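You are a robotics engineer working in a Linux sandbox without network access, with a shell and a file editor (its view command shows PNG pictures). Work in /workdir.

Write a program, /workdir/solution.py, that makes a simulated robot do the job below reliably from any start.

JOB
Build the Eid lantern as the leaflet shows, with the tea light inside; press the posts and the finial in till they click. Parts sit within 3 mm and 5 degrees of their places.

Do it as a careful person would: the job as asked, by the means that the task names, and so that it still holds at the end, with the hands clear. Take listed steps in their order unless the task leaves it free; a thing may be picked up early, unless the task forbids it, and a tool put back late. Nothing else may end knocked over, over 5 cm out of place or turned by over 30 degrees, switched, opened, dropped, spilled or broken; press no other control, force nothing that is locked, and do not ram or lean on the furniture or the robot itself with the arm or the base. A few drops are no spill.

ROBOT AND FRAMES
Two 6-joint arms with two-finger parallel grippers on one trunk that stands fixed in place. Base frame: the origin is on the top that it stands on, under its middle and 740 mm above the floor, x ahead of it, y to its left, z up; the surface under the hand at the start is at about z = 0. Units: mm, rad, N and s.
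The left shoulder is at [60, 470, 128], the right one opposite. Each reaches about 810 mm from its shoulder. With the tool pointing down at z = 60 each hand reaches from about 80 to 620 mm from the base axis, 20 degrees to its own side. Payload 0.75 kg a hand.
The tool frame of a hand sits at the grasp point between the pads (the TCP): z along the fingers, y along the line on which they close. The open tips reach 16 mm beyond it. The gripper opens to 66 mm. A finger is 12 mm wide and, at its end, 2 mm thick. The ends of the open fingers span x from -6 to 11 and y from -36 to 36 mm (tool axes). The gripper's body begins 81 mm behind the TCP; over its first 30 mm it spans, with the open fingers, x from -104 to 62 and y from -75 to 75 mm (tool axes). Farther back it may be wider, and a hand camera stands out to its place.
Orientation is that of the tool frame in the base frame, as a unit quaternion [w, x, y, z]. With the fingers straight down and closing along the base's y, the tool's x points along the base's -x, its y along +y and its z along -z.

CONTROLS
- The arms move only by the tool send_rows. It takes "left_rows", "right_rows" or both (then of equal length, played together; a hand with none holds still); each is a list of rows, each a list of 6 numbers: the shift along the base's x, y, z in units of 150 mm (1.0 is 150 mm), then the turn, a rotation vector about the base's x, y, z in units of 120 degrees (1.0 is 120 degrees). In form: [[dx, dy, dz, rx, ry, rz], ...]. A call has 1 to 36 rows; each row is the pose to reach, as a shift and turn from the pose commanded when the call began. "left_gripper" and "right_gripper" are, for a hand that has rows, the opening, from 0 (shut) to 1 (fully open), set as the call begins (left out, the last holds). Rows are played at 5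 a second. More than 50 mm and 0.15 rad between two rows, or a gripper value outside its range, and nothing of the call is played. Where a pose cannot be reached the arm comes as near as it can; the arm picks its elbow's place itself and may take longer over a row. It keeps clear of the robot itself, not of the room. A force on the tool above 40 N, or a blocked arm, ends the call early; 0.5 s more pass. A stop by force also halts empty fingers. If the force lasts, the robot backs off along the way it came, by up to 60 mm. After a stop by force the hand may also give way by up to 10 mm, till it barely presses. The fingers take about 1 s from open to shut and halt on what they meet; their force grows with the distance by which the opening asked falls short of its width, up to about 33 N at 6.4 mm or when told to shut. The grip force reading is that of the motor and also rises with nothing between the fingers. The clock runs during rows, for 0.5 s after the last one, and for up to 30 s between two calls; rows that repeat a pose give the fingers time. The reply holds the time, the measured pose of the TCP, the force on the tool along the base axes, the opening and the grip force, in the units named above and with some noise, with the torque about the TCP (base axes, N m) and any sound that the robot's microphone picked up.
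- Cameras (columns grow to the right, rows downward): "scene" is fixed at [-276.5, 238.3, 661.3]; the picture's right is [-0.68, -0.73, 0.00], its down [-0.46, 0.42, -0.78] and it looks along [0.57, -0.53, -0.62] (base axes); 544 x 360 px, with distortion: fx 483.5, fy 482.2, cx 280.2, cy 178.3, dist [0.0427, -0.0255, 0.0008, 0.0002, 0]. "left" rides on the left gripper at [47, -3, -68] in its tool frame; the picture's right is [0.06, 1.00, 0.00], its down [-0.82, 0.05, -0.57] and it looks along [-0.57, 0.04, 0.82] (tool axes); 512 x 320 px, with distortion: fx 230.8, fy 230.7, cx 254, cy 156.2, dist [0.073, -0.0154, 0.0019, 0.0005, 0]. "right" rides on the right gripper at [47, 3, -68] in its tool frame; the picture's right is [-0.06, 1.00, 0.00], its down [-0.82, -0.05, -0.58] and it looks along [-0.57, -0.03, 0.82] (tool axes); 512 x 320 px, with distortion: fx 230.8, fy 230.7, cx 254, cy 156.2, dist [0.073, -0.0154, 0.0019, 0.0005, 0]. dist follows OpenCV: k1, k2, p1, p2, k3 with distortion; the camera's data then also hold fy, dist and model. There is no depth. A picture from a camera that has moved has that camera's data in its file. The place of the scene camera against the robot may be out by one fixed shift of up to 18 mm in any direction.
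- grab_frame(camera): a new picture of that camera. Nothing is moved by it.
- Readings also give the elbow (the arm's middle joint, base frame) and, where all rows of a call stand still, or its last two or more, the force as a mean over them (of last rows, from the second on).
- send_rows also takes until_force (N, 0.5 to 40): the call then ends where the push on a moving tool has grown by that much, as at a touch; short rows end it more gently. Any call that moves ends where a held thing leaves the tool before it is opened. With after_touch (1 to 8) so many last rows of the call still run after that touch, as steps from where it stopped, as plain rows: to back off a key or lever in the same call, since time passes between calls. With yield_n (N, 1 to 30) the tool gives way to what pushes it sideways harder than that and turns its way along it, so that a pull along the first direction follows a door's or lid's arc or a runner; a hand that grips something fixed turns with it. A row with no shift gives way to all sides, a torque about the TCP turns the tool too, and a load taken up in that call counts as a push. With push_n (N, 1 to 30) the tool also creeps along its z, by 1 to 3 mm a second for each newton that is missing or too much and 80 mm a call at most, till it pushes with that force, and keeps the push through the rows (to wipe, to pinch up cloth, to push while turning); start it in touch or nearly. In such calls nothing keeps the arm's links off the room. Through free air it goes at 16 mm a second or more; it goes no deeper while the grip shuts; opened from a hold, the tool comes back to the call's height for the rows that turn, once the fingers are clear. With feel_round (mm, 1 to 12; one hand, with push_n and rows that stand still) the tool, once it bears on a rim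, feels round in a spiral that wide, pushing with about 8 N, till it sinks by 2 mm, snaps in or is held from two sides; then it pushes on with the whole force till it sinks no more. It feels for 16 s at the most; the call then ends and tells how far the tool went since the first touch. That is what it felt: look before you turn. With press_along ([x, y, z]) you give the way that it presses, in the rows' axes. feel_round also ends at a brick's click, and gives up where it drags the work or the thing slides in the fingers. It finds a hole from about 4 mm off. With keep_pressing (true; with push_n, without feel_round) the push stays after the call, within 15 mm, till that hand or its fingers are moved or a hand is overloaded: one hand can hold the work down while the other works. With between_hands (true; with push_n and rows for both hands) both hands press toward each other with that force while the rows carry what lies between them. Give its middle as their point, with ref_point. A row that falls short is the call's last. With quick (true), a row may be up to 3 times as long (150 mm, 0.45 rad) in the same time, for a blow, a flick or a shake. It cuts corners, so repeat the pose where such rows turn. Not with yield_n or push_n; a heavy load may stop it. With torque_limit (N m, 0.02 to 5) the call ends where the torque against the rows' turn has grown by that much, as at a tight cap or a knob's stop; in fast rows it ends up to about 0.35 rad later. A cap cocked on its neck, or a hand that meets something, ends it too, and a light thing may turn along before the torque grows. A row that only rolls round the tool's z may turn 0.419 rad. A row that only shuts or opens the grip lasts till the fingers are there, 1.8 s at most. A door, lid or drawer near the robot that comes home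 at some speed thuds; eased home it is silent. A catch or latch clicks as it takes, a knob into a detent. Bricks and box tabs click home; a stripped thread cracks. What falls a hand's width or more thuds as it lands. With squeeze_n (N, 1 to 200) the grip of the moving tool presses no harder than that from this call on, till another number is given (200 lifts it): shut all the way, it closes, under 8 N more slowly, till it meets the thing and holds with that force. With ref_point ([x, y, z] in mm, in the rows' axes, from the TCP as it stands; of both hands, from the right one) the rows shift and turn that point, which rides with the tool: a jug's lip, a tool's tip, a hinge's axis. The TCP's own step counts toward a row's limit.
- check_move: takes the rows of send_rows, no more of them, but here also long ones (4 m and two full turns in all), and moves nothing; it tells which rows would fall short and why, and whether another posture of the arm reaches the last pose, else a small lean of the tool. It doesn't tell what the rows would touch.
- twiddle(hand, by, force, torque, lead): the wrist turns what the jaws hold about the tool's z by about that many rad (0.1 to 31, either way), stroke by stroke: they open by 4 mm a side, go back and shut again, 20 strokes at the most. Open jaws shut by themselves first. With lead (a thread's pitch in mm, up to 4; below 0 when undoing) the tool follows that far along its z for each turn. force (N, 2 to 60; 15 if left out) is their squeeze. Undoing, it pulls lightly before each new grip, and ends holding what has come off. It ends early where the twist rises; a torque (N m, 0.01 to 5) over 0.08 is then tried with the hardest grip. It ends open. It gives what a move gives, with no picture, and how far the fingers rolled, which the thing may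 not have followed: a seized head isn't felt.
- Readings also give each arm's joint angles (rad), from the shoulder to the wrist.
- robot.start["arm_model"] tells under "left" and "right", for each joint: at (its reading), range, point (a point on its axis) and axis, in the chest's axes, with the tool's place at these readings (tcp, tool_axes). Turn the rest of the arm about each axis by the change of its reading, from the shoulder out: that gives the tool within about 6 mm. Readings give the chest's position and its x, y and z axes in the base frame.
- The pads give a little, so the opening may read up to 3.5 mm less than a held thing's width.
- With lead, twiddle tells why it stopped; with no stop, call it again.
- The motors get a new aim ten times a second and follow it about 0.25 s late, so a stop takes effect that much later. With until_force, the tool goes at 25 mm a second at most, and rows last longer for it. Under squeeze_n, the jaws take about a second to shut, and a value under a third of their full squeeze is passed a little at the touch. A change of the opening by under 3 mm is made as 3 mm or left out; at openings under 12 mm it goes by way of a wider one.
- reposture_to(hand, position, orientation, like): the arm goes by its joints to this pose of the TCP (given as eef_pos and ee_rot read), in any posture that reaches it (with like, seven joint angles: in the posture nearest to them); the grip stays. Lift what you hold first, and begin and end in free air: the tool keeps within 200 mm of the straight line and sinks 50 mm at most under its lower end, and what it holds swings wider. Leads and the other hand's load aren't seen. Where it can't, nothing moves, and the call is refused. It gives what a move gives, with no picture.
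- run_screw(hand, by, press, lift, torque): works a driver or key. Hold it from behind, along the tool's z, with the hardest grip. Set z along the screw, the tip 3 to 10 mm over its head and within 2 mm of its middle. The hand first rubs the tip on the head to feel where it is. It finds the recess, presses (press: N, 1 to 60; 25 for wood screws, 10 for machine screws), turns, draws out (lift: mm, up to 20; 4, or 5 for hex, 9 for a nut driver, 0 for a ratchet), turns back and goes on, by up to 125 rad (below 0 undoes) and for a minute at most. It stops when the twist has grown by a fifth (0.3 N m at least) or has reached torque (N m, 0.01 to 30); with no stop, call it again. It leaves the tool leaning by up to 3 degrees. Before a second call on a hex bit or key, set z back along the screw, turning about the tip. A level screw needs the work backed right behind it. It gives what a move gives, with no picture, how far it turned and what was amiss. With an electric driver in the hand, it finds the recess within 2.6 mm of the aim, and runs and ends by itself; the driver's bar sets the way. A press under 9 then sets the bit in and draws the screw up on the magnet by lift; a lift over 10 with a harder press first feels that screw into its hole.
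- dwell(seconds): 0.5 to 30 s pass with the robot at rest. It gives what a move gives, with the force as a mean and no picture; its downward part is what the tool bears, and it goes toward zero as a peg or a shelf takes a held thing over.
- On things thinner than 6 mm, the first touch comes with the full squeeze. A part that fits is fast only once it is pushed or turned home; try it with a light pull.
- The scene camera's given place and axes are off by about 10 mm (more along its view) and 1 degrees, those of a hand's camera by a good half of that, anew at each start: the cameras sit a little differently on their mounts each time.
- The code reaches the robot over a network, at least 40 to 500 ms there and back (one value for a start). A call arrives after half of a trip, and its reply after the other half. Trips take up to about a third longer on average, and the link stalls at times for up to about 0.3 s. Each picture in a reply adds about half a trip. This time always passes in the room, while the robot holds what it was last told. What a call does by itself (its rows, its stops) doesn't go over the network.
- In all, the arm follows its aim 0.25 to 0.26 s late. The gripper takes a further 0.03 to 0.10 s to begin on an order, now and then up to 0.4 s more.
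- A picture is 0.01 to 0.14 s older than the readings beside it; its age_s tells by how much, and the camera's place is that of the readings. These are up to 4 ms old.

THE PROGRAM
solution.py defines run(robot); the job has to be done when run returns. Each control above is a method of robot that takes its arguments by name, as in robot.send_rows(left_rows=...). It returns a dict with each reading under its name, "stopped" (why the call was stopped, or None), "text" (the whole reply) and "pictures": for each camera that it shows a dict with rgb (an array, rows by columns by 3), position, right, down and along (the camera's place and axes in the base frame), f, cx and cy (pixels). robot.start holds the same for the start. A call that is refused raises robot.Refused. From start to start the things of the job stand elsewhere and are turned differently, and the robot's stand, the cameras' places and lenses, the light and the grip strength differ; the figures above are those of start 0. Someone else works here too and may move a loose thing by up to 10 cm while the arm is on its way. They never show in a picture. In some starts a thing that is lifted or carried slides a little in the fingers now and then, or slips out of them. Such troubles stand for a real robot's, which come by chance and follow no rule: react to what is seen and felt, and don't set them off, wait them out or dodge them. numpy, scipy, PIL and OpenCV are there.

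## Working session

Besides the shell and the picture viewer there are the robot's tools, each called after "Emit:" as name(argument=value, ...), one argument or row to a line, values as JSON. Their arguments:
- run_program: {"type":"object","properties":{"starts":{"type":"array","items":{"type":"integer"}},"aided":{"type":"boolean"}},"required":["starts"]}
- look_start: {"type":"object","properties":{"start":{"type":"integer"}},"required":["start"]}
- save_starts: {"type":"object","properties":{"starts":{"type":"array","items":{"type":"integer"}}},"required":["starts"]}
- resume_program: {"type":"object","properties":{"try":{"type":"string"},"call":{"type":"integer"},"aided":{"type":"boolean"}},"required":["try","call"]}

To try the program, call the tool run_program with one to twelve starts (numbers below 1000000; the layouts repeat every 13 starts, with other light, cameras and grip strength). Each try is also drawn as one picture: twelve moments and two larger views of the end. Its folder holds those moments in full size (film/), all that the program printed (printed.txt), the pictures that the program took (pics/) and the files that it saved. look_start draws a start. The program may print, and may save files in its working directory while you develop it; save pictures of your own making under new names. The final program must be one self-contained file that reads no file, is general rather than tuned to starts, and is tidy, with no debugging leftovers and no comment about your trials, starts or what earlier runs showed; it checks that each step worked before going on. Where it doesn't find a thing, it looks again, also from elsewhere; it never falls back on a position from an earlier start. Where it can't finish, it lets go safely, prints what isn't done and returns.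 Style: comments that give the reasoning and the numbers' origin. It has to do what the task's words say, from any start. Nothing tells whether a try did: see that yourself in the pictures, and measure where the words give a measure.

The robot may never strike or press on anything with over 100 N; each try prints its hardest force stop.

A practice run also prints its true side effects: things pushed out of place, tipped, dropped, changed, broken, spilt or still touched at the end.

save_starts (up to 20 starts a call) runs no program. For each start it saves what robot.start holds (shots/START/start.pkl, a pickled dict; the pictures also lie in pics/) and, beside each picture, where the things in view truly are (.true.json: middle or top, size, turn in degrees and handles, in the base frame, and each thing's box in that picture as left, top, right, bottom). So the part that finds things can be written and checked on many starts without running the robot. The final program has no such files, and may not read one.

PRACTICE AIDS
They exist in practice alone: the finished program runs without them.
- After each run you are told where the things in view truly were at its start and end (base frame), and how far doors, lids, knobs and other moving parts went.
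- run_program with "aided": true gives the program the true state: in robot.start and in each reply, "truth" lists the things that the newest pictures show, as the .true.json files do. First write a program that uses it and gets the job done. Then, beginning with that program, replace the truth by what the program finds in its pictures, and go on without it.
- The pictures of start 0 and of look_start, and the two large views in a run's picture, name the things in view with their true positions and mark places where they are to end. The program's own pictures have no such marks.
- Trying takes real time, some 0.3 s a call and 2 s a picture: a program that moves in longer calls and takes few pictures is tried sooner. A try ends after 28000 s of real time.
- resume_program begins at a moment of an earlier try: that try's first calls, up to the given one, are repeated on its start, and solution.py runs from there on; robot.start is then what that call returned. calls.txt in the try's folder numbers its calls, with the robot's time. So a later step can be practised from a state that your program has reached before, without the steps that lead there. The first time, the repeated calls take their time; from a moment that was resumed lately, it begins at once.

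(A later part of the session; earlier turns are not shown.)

```bash
cd /workdir && wc -l src/*.py && cat src/a_head.py src/d_arm.py
```

```text
    88 src/a_head.py
   368 src/b_vision.py
   148 src/c_shapes.py
   312 src/d_arm.py
   156 src/e_world.py
   298 src/f_eyes.py
   592 src/g_job.py
  1962 total
"""Builds the Eid lantern with the right arm, in the leaflet's order: four posts into the base, the tea light,
the purple panels, the green ones, the roof, and the finial with its crescent parallel to the green panels.

The arm's readings are out by millimetres and degrees, and the parts have about a millimetre of play. So the
hand's camera leads: edge models of the parts are fitted to its pictures, and one filter learns from them
where the things are, how the held part sits in the fingers, and what the arm's errors are. The base stays
where it stands, and the left arm only gets out of the way.
"""
import contextlib
import itertools

import cv2
import numpy as np
from scipy.spatial import ConvexHull
from scipy.spatial.transform import Rotation


# ---------------------------------------------------------------- rigid motions (4 x 4, mm and rad)

X, Y, Z = np.eye(3)
DEG = np.pi / 180
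QUARTERS = np.arange(4) * 90 * DEG
HALVES = QUARTERS[::2]
ALL_ROUND = np.arange(24) * 15 * DEG


def pose(R=None, p=(0, 0, 0)):
    T = np.eye(4)
    if R is not None:
        T[:3, :3] = R
    T[:3, 3] = p
    return T


def shift(x=0.0, y=0.0, z=0.0):
    return pose(p=(x, y, z))


def turn(rotvec):
    return pose(cv2.Rodrigues(np.array(rotvec, float))[0])


def flat(x, y, yaw, z=0.0):
    """An upright pose."""
    return shift(x, y, z) @ turn(Z * yaw)


def nudge(v):
    """The pose for six numbers: a shift and a rotation vector."""
    return pose(turn(v[3:6])[:3, :3], v[:3])


def six(T):
    return np.r_[T[:3, 3], Rotation.from_matrix(T[:3, :3]).as_rotvec()]


def inv(T):
    return pose(T[:3, :3].T, -T[:3, :3].T @ T[:3, 3])


def apply(T, points):
    return np.asarray(points, float) @ T[:3, :3].T + T[:3, 3]


def unit(v):
    return v / np.maximum(np.linalg.norm(v, axis=-1, keepdims=True), 1e-12)


def wrap(angle, period=2 * np.pi):
    return (angle + period / 2) % period - period / 2


def yaw_of(T):
    return np.arctan2(T[1, 0] - T[0, 1], T[0, 0] + T[1, 1])


def tilt_of(T):
    return np.arccos(np.clip(T[2, 2], -1, 1))


def gap(A, B):
    """The shift and the rotation vector, in the outer frame's axes, that take pose A to pose B."""
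    return np.r_[B[:3, 3] - A[:3, 3], Rotation.from_matrix(B[:3, :3] @ A[:3, :3].T).as_rotvec()]


def moved(T, v):
    """The reverse of gap()."""
    return pose(turn(v[3:])[:3, :3] @ T[:3, :3], T[:3, 3] + v[:3])


# ---------------------------------------------------------------- the arm

class Trouble(Exception):
    """A step did not work; the text says what was seen or felt."""


class Lost(Exception):
    """A part has left the fingers, or is not seen where it was put."""


    """A thing is not found from any view, so there is no use in trying on."""


def about_z(angle):
    c, s = np.cos(angle), np.sin(angle)
    return np.array([[c, -s, 0], [s, c, 0], [0, 0, 1]])


def about_y(angle):
    c, s = np.cos(angle), np.sin(angle)
    return np.array([[c, 0, s], [0, 1, 0], [-s, 0, c]])


def aimed(heading, lean=0.0, roll=0.0):
    """Fingers down, the camera looking toward `heading`; `lean` swings the tips that way, `roll` sideways."""
    return pose(about_z(heading)) @ turn(X * roll) @ pose(about_y(np.pi - lean))


def eased(rows):
    """Shares of a way for about that many full-speed rows, starting and ending gently."""
    n = int(np.ceil(rows))
    weights = np.ones(max(n, 1)) if n < 3 else np.r_[0.3, 0.7, np.ones(n - 2), 0.7, 0.3]
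    return np.cumsum(weights) / weights.sum()


class Arm:
    """One arm: waist, shoulder, elbow, forearm roll, wrist pitch and wrist roll, all 0 when it points up.

    Poses handed in and out are true ones: the readings corrected by `errors`, which the pictures teach.
    """

    # A joint comes to rest off its aim by droop and by friction against the way it came, each with a
    # part that grows with the joint's load. These are first guesses (rad); every free move refines them.
    LAG = np.array([[0, -6, 0, 0], [3, 3, 13, -13], [0, 0, 9, -7], [-1, -2, 0, 0], [2, -3, 0, 0], [0, -4, 0, 0]]) * 1e-3
    LAG_SPREAD = np.array([3, 3, 5, 4]) * 1e-3
    LAG_SCATTER = 2.5e-3
    # N m per rad, from pressing on the table.
    STIFFNESS = np.array([43, 265, 227, 78, 37, 10.4])
    # Joint zero errors (6), sag of joints 2 to 5 under their load (4), the hand's seat (6).
    ERROR_SPREAD = np.r_[0.2 * DEG, [1.5 * DEG] * 2, [3 * DEG] * 3, [0.6 * DEG] * 4, 1.5, 1.5, 2.5, [0.3 * DEG] * 3]

    def __init__(self, robot, side):
        self.robot, self.side = robot, side
        model = robot.start["arm_model"][side]
        _, shoulder, _, elbow, _, wrist, _ = np.array(model["point"])
        self.shoulder = shoulder + robot.start["chest position"]
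        self.upper, self.fore = np.linalg.norm(elbow - shoulder), np.linalg.norm(wrist - elbow)
        self.hand = np.linalg.norm(model["tcp"] - wrist)
        outward = unit((wrist - shoulder) * (1, 1, 0))
        self.crook = np.arctan2((elbow - shoulder) @ outward, (elbow - shoulder)[2]) - model["at"][1]
        # Kept 0.08 rad off the stops, and off the straight elbow, where the arm loses its way out.
        self.limits = np.delete(model["range"], 2, 0) + (0.08, -0.08)
        self.limits[2, 0] = 0.5
        self.errors = np.zeros(len(self.ERROR_SPREAD))
        self.lag, self.lag_cov = self.LAG.copy(), np.tile(np.diag(self.LAG_SPREAD ** 2), (6, 1, 1))
        self.way = np.zeros(6)
        self._take(robot.start)
        self.aim = self.q.copy()
        self.gains, self.mount, self._mounts = 1.0, None, []
        self.clicks, self.stopped, self.holding, self.adrift = 0, None, 0, True

    # ---- kinematics

    def frames(self, q):
        """The read pose of the tool, the joints' axes and a point on each."""
        waist = about_z(q[0])
        elbow = self.shoulder + waist @ about_y(q[1] + self.crook)[:, 2] * self.upper
        forearm = waist @ about_y(q[1] + q[2])
        wrist = elbow + forearm[:, 2] * self.fore
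        rolled = forearm @ about_z(q[3])
        R = rolled @ about_y(q[4]) @ about_z(q[5])
        axes = np.array([Z, waist[:, 1], waist[:, 1], forearm[:, 2], rolled[:, 1], R[:, 2]])
        points = np.array([self.shoulder, self.shoulder, elbow, wrist, wrist, wrist])
        return pose(R, wrist + R[:, 2] * self.hand), axes, points

    def load(self, q):
        """The weight's torque on each joint, as the lever of the hand's middle over 300 mm."""
        T, axes, points = self.frames(q)
        arms = T[:3, 3] - 100 * T[:3, 2] - points
        return (axes[:, 1] * arms[:, 0] - axes[:, 0] * arms[:, 1]) / 300 * (0, 1, 1, 1, 1, 0)

    def inverse(self, T):
        """The joints for a read pose, with the wrist bent the way that it is; None if out of reach."""
        x, y, z = T[:3, 3] - T[:3, 2] * self.hand - self.shoulder
        span, a, b = np.linalg.norm((x, y, z)), self.upper, self.fore
        if not abs(a - b) < span < a + b:
            return None
        waist, slant = np.arctan2(y, x), np.arctan2(np.hypot(x, y), z)
        shoulder = slant - np.arccos((a * a + span * span - b * b) / (2 * a * span)) - self.crook
        forearm = slant + np.arccos((b * b + span * span - a * a) / (2 * b * span))
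        W = (about_z(waist) @ about_y(forearm)).T @ T[:3, :3]
        s = np.copysign(1, self.posture[5])
        return np.array([waist, shoulder, forearm - shoulder, np.arctan2(s * W[1, 2], s * W[0, 2]),
                         s * tilt_of(W), np.arctan2(s * W[2, 1], -s * W[2, 0])])

    def tool(self, q=None, errors=None):
        """The true pose of the tool."""
        q, errors = self.q if q is None else q, self.errors if errors is None else errors
        return self.frames(q + errors[:6] + np.r_[0, errors[6:10], 0] * self.load(q))[0] @ nudge(errors[10:])

    def joints_for(self, T, near=None):
        """The readings at which the tool is truly at T; None if the arm can't get there."""
        q = self.q if near is None else near
        for _ in range(4):
            q = self.inverse(T @ inv(self.tool(q)) @ self.frames(q)[0])
            if q is None:
                return None
        # With the wrist nearly straight, its two rolling joints would have to swing wildly.
        return q if ((q > self.limits[:, 0]) & (q < self.limits[:, 1])).all() and abs(q[4]) > 0.3 else None

    # ---- moving

    def _take(self, reply):
        w, x, y, z = reply[self.side + "_ee_rot"]
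        self.read = pose(Rotation.from_quat([x, y, z, w]).as_matrix(), reply[self.side + "_eef_pos"])
        self.posture = [float(angle) for angle in reply[self.side + "_joint angles"]]
        self.q = self.inverse(self.read)
        self.opening = reply[self.side + "_opening"]
        self.force = np.array(reply.get(self.side + "_mean force", reply[self.side + "_ft_force"]))

    def wake(self):
        """Rows count from the commanded pose, which is unknown at the start and after a stop. One small
        absolute move, in free air, makes it known. Where that is refused, the lag learns the offset."""
        T = shift(z=10) @ self.read
        if self.adrift and self.inverse(T) is not None:
            x, y, z, w = Rotation.from_matrix(T[:3, :3]).as_quat()
            with contextlib.suppress(self.robot.Refused):
                self._take(self.robot.reposture_to(hand=self.side, position=T[:3, 3].tolist(),
                                                   orientation=[w, x, y, z], like=self.posture))
                self.aim, self.way = self.inverse(T), np.zeros(6)
        self.adrift = False

    def send(self, aims, opening=None, **options):
        """Play joint aims as rows. Returns False if the robot ended the call early."""
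        if opening is not None:
            options[self.side + "_gripper"] = float(np.clip(opening / 66, 0, 1))
            self.holding = 0
        aims = self._filled(aims)
        for first in range(0, len(aims), 36):
            begin, chunk = self.frames(self.aim)[0], aims[first:first + 36]
            rows = [(gap(begin, self.frames(aim)[0]) / np.repeat([150, 120 * DEG], 3)).tolist() for aim in chunk]
            try:
                reply = self.robot.send_rows(**{self.side + "_rows": rows}, **options)
            except self.robot.Refused as refusal:
                raise Trouble(f"a move was refused ({refusal})")
            self._take(reply)
            heard = reply["text"].partition("heard")[2]
            self.clicks += heard.count("snap") + heard.count("click") - heard.count("pop")
            self.stopped = reply["stopped"] or ("out of reach" if "out of reach" in reply["text"] else None)
            self.aim = np.array(chunk[-1])
            if self.stopped:
                self.aim, self.way, self.adrift = self.q.copy(), np.zeros(6), True
            if self.opening < self.holding / 3:
                self.holding = 0
                raise Lost("the part has left the fingers")
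            if self.stopped:
                return False
        return True

    def _filled(self, aims):
        """Put rows in between where two aims are farther apart than a row may be (50 mm, 0.15 rad)."""
        rows, last = [], self.aim
        for aim in aims:
            step = gap(self.frames(last)[0], self.frames(aim)[0])
            shares = np.linalg.norm(step[:3]) / 46, np.linalg.norm(step[3:]) / 0.14, abs(aim - last).max() / 0.2
            n = int(max(shares)) + 1
            rows += [last + (aim - last) * k / n for k in range(1, n + 1)]
            last = aim
        return rows

    def _terms(self, q, way):
        load = self.load(q)
        return np.c_[np.ones(6), way, load, way * abs(load)]

    def lag_at(self, q, way):
        return (self.lag * self._terms(q, way)).sum(1)

    def follow(self, path, opening=None, free=True):
        """Lead the joints through `path`, each aim ahead by what that joint needs in its direction."""
        aims, last, way, run = [], self.q, self.way.copy(), np.zeros(6)
        for q in path:
            # A joint is turned round only for 1.5 mrad or more; less is lost in the scatter.
            going = (np.abs(q - last) > 1.5e-3) | ((q - last) * way > 0)
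            now = np.where(going, np.sign(q - last), way)
            run = np.where(now == way, run, 0) + going * np.abs(q - last)
            way, last = now, np.where(going, q, last)
            aims.append(last - self.lag_at(last, way))
        self.way = way
        if not self.send(aims + aims[-1:], opening):
            return False
        terms = self._terms(self.q, way)
        surprise = self.q - self.aim - self.lag_at(self.q, way)
        for j in np.flatnonzero((run > 0.015) & (np.abs(surprise) < 0.02) & (free and not self.adrift)):
            gain = self.lag_cov[j] @ terms[j] / (terms[j] @ self.lag_cov[j] @ terms[j] + self.LAG_SCATTER ** 2)
            self.lag[j] += gain * surprise[j]
            self.lag_cov[j] += 0.002 * np.diag(self.LAG_SPREAD ** 2) - np.outer(gain, terms[j] @ self.lag_cov[j])
        return True

    def arc_to(self, goal, speed=45.0, start=None):
        """The joints along a way to the joints `goal`, all turning at once, at up to `speed` mm a row."""
        start = self.q if start is None else start
        probe = [self.frames(start + (goal - start) * s)[0] for s in np.linspace(0, 1, 9)]
        steps = np.array([gap(a, b) for a, b in zip(probe, probe[1:])])
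        shifts, turns = np.linalg.norm(steps[:, :3], axis=1), np.linalg.norm(steps[:, 3:], axis=1)
        return [start + (goal - start) * s for s in eased(8 * max(shifts.max() / speed, turns.max() / 0.135))]

    def line_to(self, T, speed=20.0, start=None):
        """The joints along a straight way to T; None if the arm can't keep to it."""
        path = [self.q if start is None else start]
        here = self.tool(path[0])
        step = gap(here, T)
        for s in eased(max(np.linalg.norm(step[:3]) / speed, np.linalg.norm(step[3:]) / 0.1)):
            path.append(self.joints_for(moved(here, step * s), path[-1]))
            if path[-1] is None:
                return None
        return path[1:]

    def straight(self, T, speed=20.0, opening=None, free=True):
        path = self.line_to(T, speed)
        if path is None:
            raise Trouble(f"the hand cannot reach {T[:3, 3].round()}")
        return self.follow(path, opening, free)

    def inch(self, down, aside=(0, 0), rows=1):
        """A small step down, and as far aside as shoulder and elbow can go without turning round.

        Turns of the commanded pose arrive in lumps of about 10 mrad and a joint that turns round is
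        uncertain by a millimetre, while a plain shift with loaded joints is followed to 0.4 mm."""
        command = self.frames(self.aim)[0]
        outward = about_z(self.q[0])[:, 0]
        across = np.cross(Z, outward)
        aside = np.r_[aside, 0]

        def change(step):
            return self.inverse(shift(*step) @ command) - self.aim
        sinking, reaching = change(-Z * down)[1:3], change(outward * (aside @ outward))[1:3]
        share = min([1.0] + [-0.9 * s / r for s, r in zip(sinking, reaching) if s * r < 0])
        step = -Z * down + outward * (aside @ outward) * share
        sideways = aside @ across
        if abs(sideways) > 0.25:
            way = self.way.copy()
            way[0] = np.sign(sideways)
            slack = abs(self.q - self.aim - self.lag_at(self.q, way))[0] if way[0] != self.way[0] else 0
            radius = (command[:3, 3] - self.shoulder) @ outward
            step, self.way = step + across * (sideways + 0.8 * way[0] * slack * radius), way
        return self.send([self.aim + change(step * k / rows) for k in range(1, rows + 1)] + [self.aim + change(step)])

    def funnel(self, point, goal, step=3.0, give=2.5):
        """Sink till `point` (tool frame) is at `goal`, steering on the way; returns whether it got there.

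        Free steps come out a quarter short at worst, and their force varies by 3 N. So it counts as held up
        once the force has grown by 7 N, or by 2 N with the steps short by `give` mm more."""
        missing, behind, least = goal - apply(self.tool(), point), 0, self.force[2]
        for _ in range(int(-missing[2] / (0.75 * step)) + 5):
            down = min(step, -missing[2])
            if down < 0.6:
                return True
            if not self.inch(down, 0.9 * missing[:2], 1 + int(down / 5)):
                break
            before, missing = missing[2], goal - apply(self.tool(), point)
            behind, least = max(behind + 0.75 * down - (missing[2] - before), 0), min(least, self.force[2])
            if self.force[2] - least > (2 if behind > give else 7):
                break
        return False

    def push(self, point, newtons):
        """Press straight down through `point` (tool frame). A shift of the command would also push
        sideways, so each joint is aimed past its reading by just the torque that the force needs."""
        _, axes, points = self.frames(self.q)
        torque = np.cross(axes, apply(self.read, point) - points) @ (-Z * newtons) / 1000
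        self.way = np.where(np.abs(torque) > 0.05 * newtons, np.sign(torque), 0)
        aim = self.q - self.lag_at(self.q, self.way) + torque / self.STIFFNESS
        return self.send([(self.aim + aim) / 2, aim, aim, aim])

    def relax(self, ramp=2):
        """Take the force off without moving: each aim goes to the middle of its joint's slack."""
        self.way = np.zeros(6)
        aim = self.q - self.lag_at(self.q, self.way)
        return self.send(list(np.linspace(self.aim, aim, ramp + 1)[1:]) + [aim])

    def grip(self, opening):
        """The fingers take a second from open to shut, and may begin half a second late."""
        self.send([self.aim] * (3 + int(5 * abs(opening - self.opening) / 66)), opening)
        self.holding = 0 if opening else self.opening

    # ---- seeing

    def look(self):
        """A picture from this hand, with the joints at which it was taken."""
        picture = Picture(self.robot.grab_frame(camera=self.side)["pictures"][self.side], self.gains)
        # The camera's pose is given with more digits than the tool's, so it tells the joints better.
        self._mounts.append(six(inv(self.read) @ picture.read))
        self.nominal_mount = nudge(np.mean(self._mounts, 0))
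        self.q = picture.q = self.inverse(picture.read @ inv(self.nominal_mount))
        picture.opening = self.opening
        return picture

    def camera(self, picture, errors=None):
        return self.tool(picture.q, errors) @ self.mount
```

```bash
cd /workdir && ls runs | tail -20 && head -120 runs/049_start56/log.txt | cut -c1-260
```

```text
044_start51
044_start52
044_start53
044_start54
045_start54
046_start54
047_start47
048_start43
049_start55
049_start56
049_start57
049_start58
049_start59
049_start60
049_start61
049_start62
049_start63
049_start64
049_start65
049_start66
  2    5.7 survey   tool [ 300.4 -400.1  284.7] F [-2.4 -0.3 -0.7] o65.9  
  5    9.9 survey   tool [ 149.2 -219.   283. ] F [1.5 1.9 2.2] o65.9  
  7   12.4 survey   tool [ 270.3 -220.6  278.6] F [-1.8 -1.3 -1.6] o65.9  
  9   15.0 survey   tool [ 380.3 -219.9  268.6] F [-3.3 -2.9 -2.2] o65.9  
 11   18.6 survey   tool [ 290.2 -100.2  259.2] F [-1.6 -1.9 -1.7] o65.9  
 12   look finial 0.85/79 s1.0   -> tool [ 289.3 -109.6  284. ]
 12   look board 0.76/131 s1.4   -> tool [ 288.9 -109.4  284.7]
 12   look board 0.62/76 s1.4   -> tool [ 288.9 -109.5  284.9]
== checkpoint survey call 12 t 18.6
== checkpoint 00 call 12 t 18.6
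 13   34.2 travel   tool [ 210.6 -490.3   88.6] F [1.  0.6 0.7] o27.1 out of reach right hand out of reach, approached as far as the arm can: row 17 (row 17: the arm would meet the robot's body; short by 23.0 mm and 0.105 rad)
   !! Trouble the arm was stopped on its way (out of reach)
   !! SHOVE finial [ 171.92 -476.13    9.51]
 13   !! SEARCH finial
   found finial [ 188.45 -465.61    4.17   87.01   33.91   24.9 ]
   shoved to [ 188.45 -465.61    4.17]
   !! Trouble the hand finds no way to take the finial
   !! SHOVE finial [ 188.45 -465.61    4.17]
 14   !! SEARCH finial
   found finial [ 188.66 -465.37    3.73   85.94   36.87   22.36]
   shoved to [ 188.66 -465.37    3.73]
   !! Trouble the hand finds no way to take the finial
   !! SHOVE finial [ 188.66 -465.37    3.73]
 15   !! SEARCH finial
   found finial [ 188.22 -465.44    3.07   86.54   33.96   25.65]
   shoved to [ 188.22 -465.44    3.07]
   !! Trouble the hand finds no way to take the finial
   !! SHOVE finial [ 188.22 -465.44    3.07]
 16   !! SEARCH finial
   found finial [ 188.57 -465.06    4.2    86.15   36.34   22.82]
   shoved to [ 188.57 -465.06    4.2 ]
   !! Trouble the hand finds no way to take the finial
   !! SHOVE finial [ 188.57 -465.06    4.2 ]
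 17   !! SEARCH finial
   found finial [ 188.23 -465.11    4.73   88.18   31.38   28.58]
   shoved to [ 188.23 -465.11    4.73]
   !! Trouble the hand finds no way to take the finial
Traceback (most recent call last):
  File "solution.py", line 2088, in _
    try: old(s,*a)
         ~~~^^^^^^
  File "solution.py", line 1912, in do
    if step(part):
       ~~~~^^^^^^
  File "solution.py", line 1832, in free
    self.pick(part, anyhow)
    ~~~~~~~~~^^^^^^^^^^^^^^
  File "solution.py", line 1570, in pick
    self.take(part, grip, seat, ignore)
    ~~~~~~~~~^^^^^^^^^^^^^^^^^^^^^^^^^^
  File "solution.py", line 1540, in take
    raise Trouble(f"the hand finds no way to take the {part.name}")
<run_path>.Trouble: the hand finds no way to take the finial

== checkpoint fail call 18 t 34.2
 19   53.9 travel   tool [301.  -74.5 169.2] F [-2.  -3.6 -1.2] o35.9  
 20   look rack 0.89/304 post 0.95/130 post 0.86/116 purple 0.49/41 green  0.60/55 purple 0.54/63 green  0.32/34 s4.7   -> tool [299.  -77.1 168.2]
 21   57.6 straight tool [302.6 -71.4 128.5] F [-0.1  1.3  0.8] o35.9  
 22   look rack 0.85/288 post 0.89/168 post 0.95/106 purple 0.55/44 green  0.65/55 purple 1.00/21 s5.6   -> tool [301.3 -73.  128.5]
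 23   60.0 straight tool [302.9 -72.3 115.1] F [1.  0.4 1.8] o35.9  
 24   61.2 inch     tool [303.5 -71.2 111.8] F [0.7 0.6 0.8] o35.9  
 25   62.5 inch     tool [303.4 -71.3 108.6] F [ 0.3 -0.7  2.2] o35.9  
 26   64.7 grip     tool [303.7 -71.4 108. ] F [ 0.3 -0.1  3. ] o14.7  
 27   66.8 straight held [ 28.57 121.36  44.48] [-0.67 -0.11 -3.78] F [ 0.8 -0.1 -2.3] o14.7  
 28   68.5 travel   held [42.48 39.67 52.8 ] [-0.58  0.4  -0.68] F [ 1.9  3.  -0.1] o14.7  
 29   look post 0.86/278 s1.6 MISSING ['base'] grip [-0.64 -0.64  0.14  0.28 -0.12 -0.32] -> held [42.33 40.09 52.81] [-0.37  0.44 -0.31]
 29   look base 0.90/180 post 0.85/278 s1.7  grip [ 0.    0.01  0.01 -0.    0.01 -0.09] -> held [31.68 50.91 52.91] [-0.38  0.43 -0.11]
 30   71.3 straight held [40.79 40.7  38.99] [-0.76  0.07 -0.57] F [0.4 0.8 0.6] o14.7  
 31   look base 0.89/188 post 0.85/278 s3.9  grip [ 0.1   0.09 -0.01 -0.06  0.05 -0.01] -> held [39.81 40.28 39.23] [-0.88 -0.01 -0.51]
 32   73.5 inch     held [41.15 40.13 36.17] [-0.9  -0.07 -0.48] F [-0.4  0.4  1.3] o14.7  
 33   74.8 inch     held [41.69 40.9  33.77] [-0.91 -0.07 -0.56] F [-0.2 -0.1  1.1] o14.7  
 34   76.2 inch     held [42.15 41.35 31.77] [-0.91 -0.07 -0.55] F [0.6 0.1 1.4] o14.7  
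 35   77.4 inch     held [42.6  42.01 29.05] [-0.84  0.02 -0.53] F [-0.6  0.   0.2] o14.7  
 36   78.6 inch     held [42.8  41.95 26.55] [-0.85  0.02 -0.52] F [0.2 0.4 0.4] o14.7  
 37   79.8 inch     held [42.79 41.88 24.55] [-0.85  0.03 -0.5 ] F [-0.2  1.1 -0.3] o14.7  
 38   81.1 inch     held [42.79 41.8  22.65] [-0.86  0.03 -0.49] F [1.1 0.6 1.1] o14.7  
 39   82.7 push     held [41.09 40.08 18.17] [-1.25 -0.39 -0.64] F [1.3 1.3 6.2] o14.7  
 40   look base 0.82/191 post 0.84/274 s1.7  grip [-0.6  -0.12 -0.13  0.18 -0.74 -0.02] -> held [41.7  41.85 18.85] [-1.03  0.38 -0.33]
 41   85.3 push     held [41.48 40.77 16.9 ] [-1.37  0.51 -0.86] F [ 1.5  2.1 12.9] o14.7  heard: snap
 42   88.4 relax    held [40.43 40.33 17.31] [-1.94  0.57 -1.27] F [ 0.  -0.3  2.1] o14.9  
 43   90.4 grip     held [40.62 40.43 17.48] [-1.86  0.65 -1.27] F [ 0.4  0.4 -0.2] o35.9  
 44   92.5 rise     tool [ 320.5 -167.8  151.4] F [ 1.2  0.2 -1.5] o35.9  
== checkpoint 02 call 45 t 93.5
 46   95.9 travel   tool [309.1 -14.8 167.7] F [-2.  -5.2 -1.6] o35.9  
 47   look rack 0.99/146 post 0.99/126 post 0.80/160 purple 0.83/58 green  1.00/59 purple 0.70/20 s2.4   -> tool [308.7 -14.6 168.4]
 48   98.4 straight tool [308.5 -17.  128.1] F [2.2 5.1 0.3] o35.9  
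 49   look rack 0.77/181 post 0.94/203 purple 0.53/91 s3.8   -> tool [308.3 -17.9 127.8]
 50  100.5 straight tool [309.4 -17.5 113.7] F [-0.9 -0.1 -0.6] o35.9  
 51  101.8 inch     tool [309.8 -16.7 111.2] F [0.3 0.2 1.2] o35.9  
 52  103.1 inch     tool [309.3 -16.3 109.2] F [0.4 0.6 0.2] o35.9  
 53  105.3 grip     tool [309.  -16.3 108.2] F [0.8 0.7 3.9] o14.7  
 54  107.4 straight held [ 22.11 188.91  43.33] [-0.   -0.02 -3.09] F [ 0.1 -0.1 -1.7] o14.7  
 55  114.0 travel   held [ 42.19 -42.39  52.97] [0.1  0.23 0.08] F [0.2 0.4 0.3] o14.7  
 56   look post 0.91/275 s2.2 MISSING ['base'] grip [-0.43 -0.34  0.17 -0.06 -0.23 -0.31] -> held [ 42.87 -42.79  52.75] [0.   0.43 0.46]
 56   look post 0.91/275 s0.2 MISSING ['base'] grip [ 0.01  0.01  0.   -0.    0.01 -0.04] -> held [ 42.86 -42.78  52.75] [-0.    0.42  0.5 ]
 56   !! SEARCH base
 57  118.4 rise     held [ 43.73 -43.33 153.45] [-0.08  0.65  0.2 ] F [ 0.3  0.  -1. ] o14.7  
 58  120.5 travel   tool [ 270.3 -220.1  280. ] F [-2.9 -2.1 -2.1] o14.7  
   found base [ 262.28 -193.79    0.     -0.      0.     -3.95]
 60  125.5 travel   held [ 41.65 -42.08  51.29] [ 0.04 -0.07  0.  ] F [ 2.2  1.4 -0.3] o14.7  
 61   look post 0.85/225 s1.4 MISSING ['base'] grip [-0.03  0.14  0.09 -0.08  0.01 -0.06] -> held [ 41.1  -42.41  51.5 ] [-0.13 -0.11  0.13]
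 61   look post 0.85/225 s0.7 MISSING ['base'] grip [ 0.03  0.04  0.   -0.02  0.02 -0.05] -> held [ 41.06 -42.44  51.5 ] [-0.16 -0.13  0.18]
 61   !! SEARCH base
 62  129.6 rise     held [ 41.65 -42.71 153.18] [-0.04 -0.13  0.07] F [ 0.3  0.4 -1.6] o14.7  
 63  133.4 travel   tool [ 270.1 -220.4  281.1] F [-2.1 -1.5 -0.9] o14.7  
   found base [ 262.65 -194.53    0.      0.      0.     -4.12]
 65  138.5 travel   held [ 41.7  -42.74  51.15] [-0.13 -0.01  0.09] F [1.3 1.7 0. ] o14.7  
 66   look post 0.83/225 s0.5 MISSING ['base'] grip [-0.04  0.02  0.02 -0.02  0.05 -0.03] -> held [ 41.35 -42.62  51.19] [-0.2  -0.07  0.13]
 66   look post 0.83/225 s0.2 MISSING ['base'] grip [ 0.01  0.01  0.01 -0.01  0.01 -0.02] -> held [ 41.35 -42.63  51.18] [-0.2  -0.08  0.15]
 66   !! SEARCH base
 67  142.6 rise     held [ 41.76 -43.1  153.62] [-0.22 -0.19  0.09] F [ 0.6  0.  -1.3] o14.7  
 68  146.5 travel   tool [ 270.  -220.2  280.3] F [-1.4 -0.6 -2. ] o14.7  
   found base [ 262.92 -195.03    0.      0.      0.     -4.3 ]
 70  151.6 travel   held [ 41.92 -42.52  51.42] [ 0.03 -0.05 -0.34] F [ 2.3  1.9 -0.2] o14.7  
 71   look post 0.86/225 s0.6 MISSING ['base'] grip [-0.01  0.04  0.04 -0.01  0.05 -0.02] -> held [ 41.8  -42.58  51.42] [ 0.03 -0.13 -0.27]
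 71   look post 0.86/225 s0.2 MISSING ['base'] grip [ 0.01  0.01  0.   -0.    0.01 -0.02] -> held [ 41.79 -42.59  51.41] [ 0.02 -0.14 -0.25]
 71   !! SEARCH base
 72  155.8 rise     held [ 42.18 -42.88 152.7 ] [ 0.04 -0.3  -0.35] F [ 0.2 -0.4 -1.3] o14.7  
 73  159.7 travel   tool [ 270.1 -220.   280.5] F [-1.6 -1.7 -2.1] o14.7  
   found base [ 263.2  -194.98    0.      0.      0.     -4.12]
```

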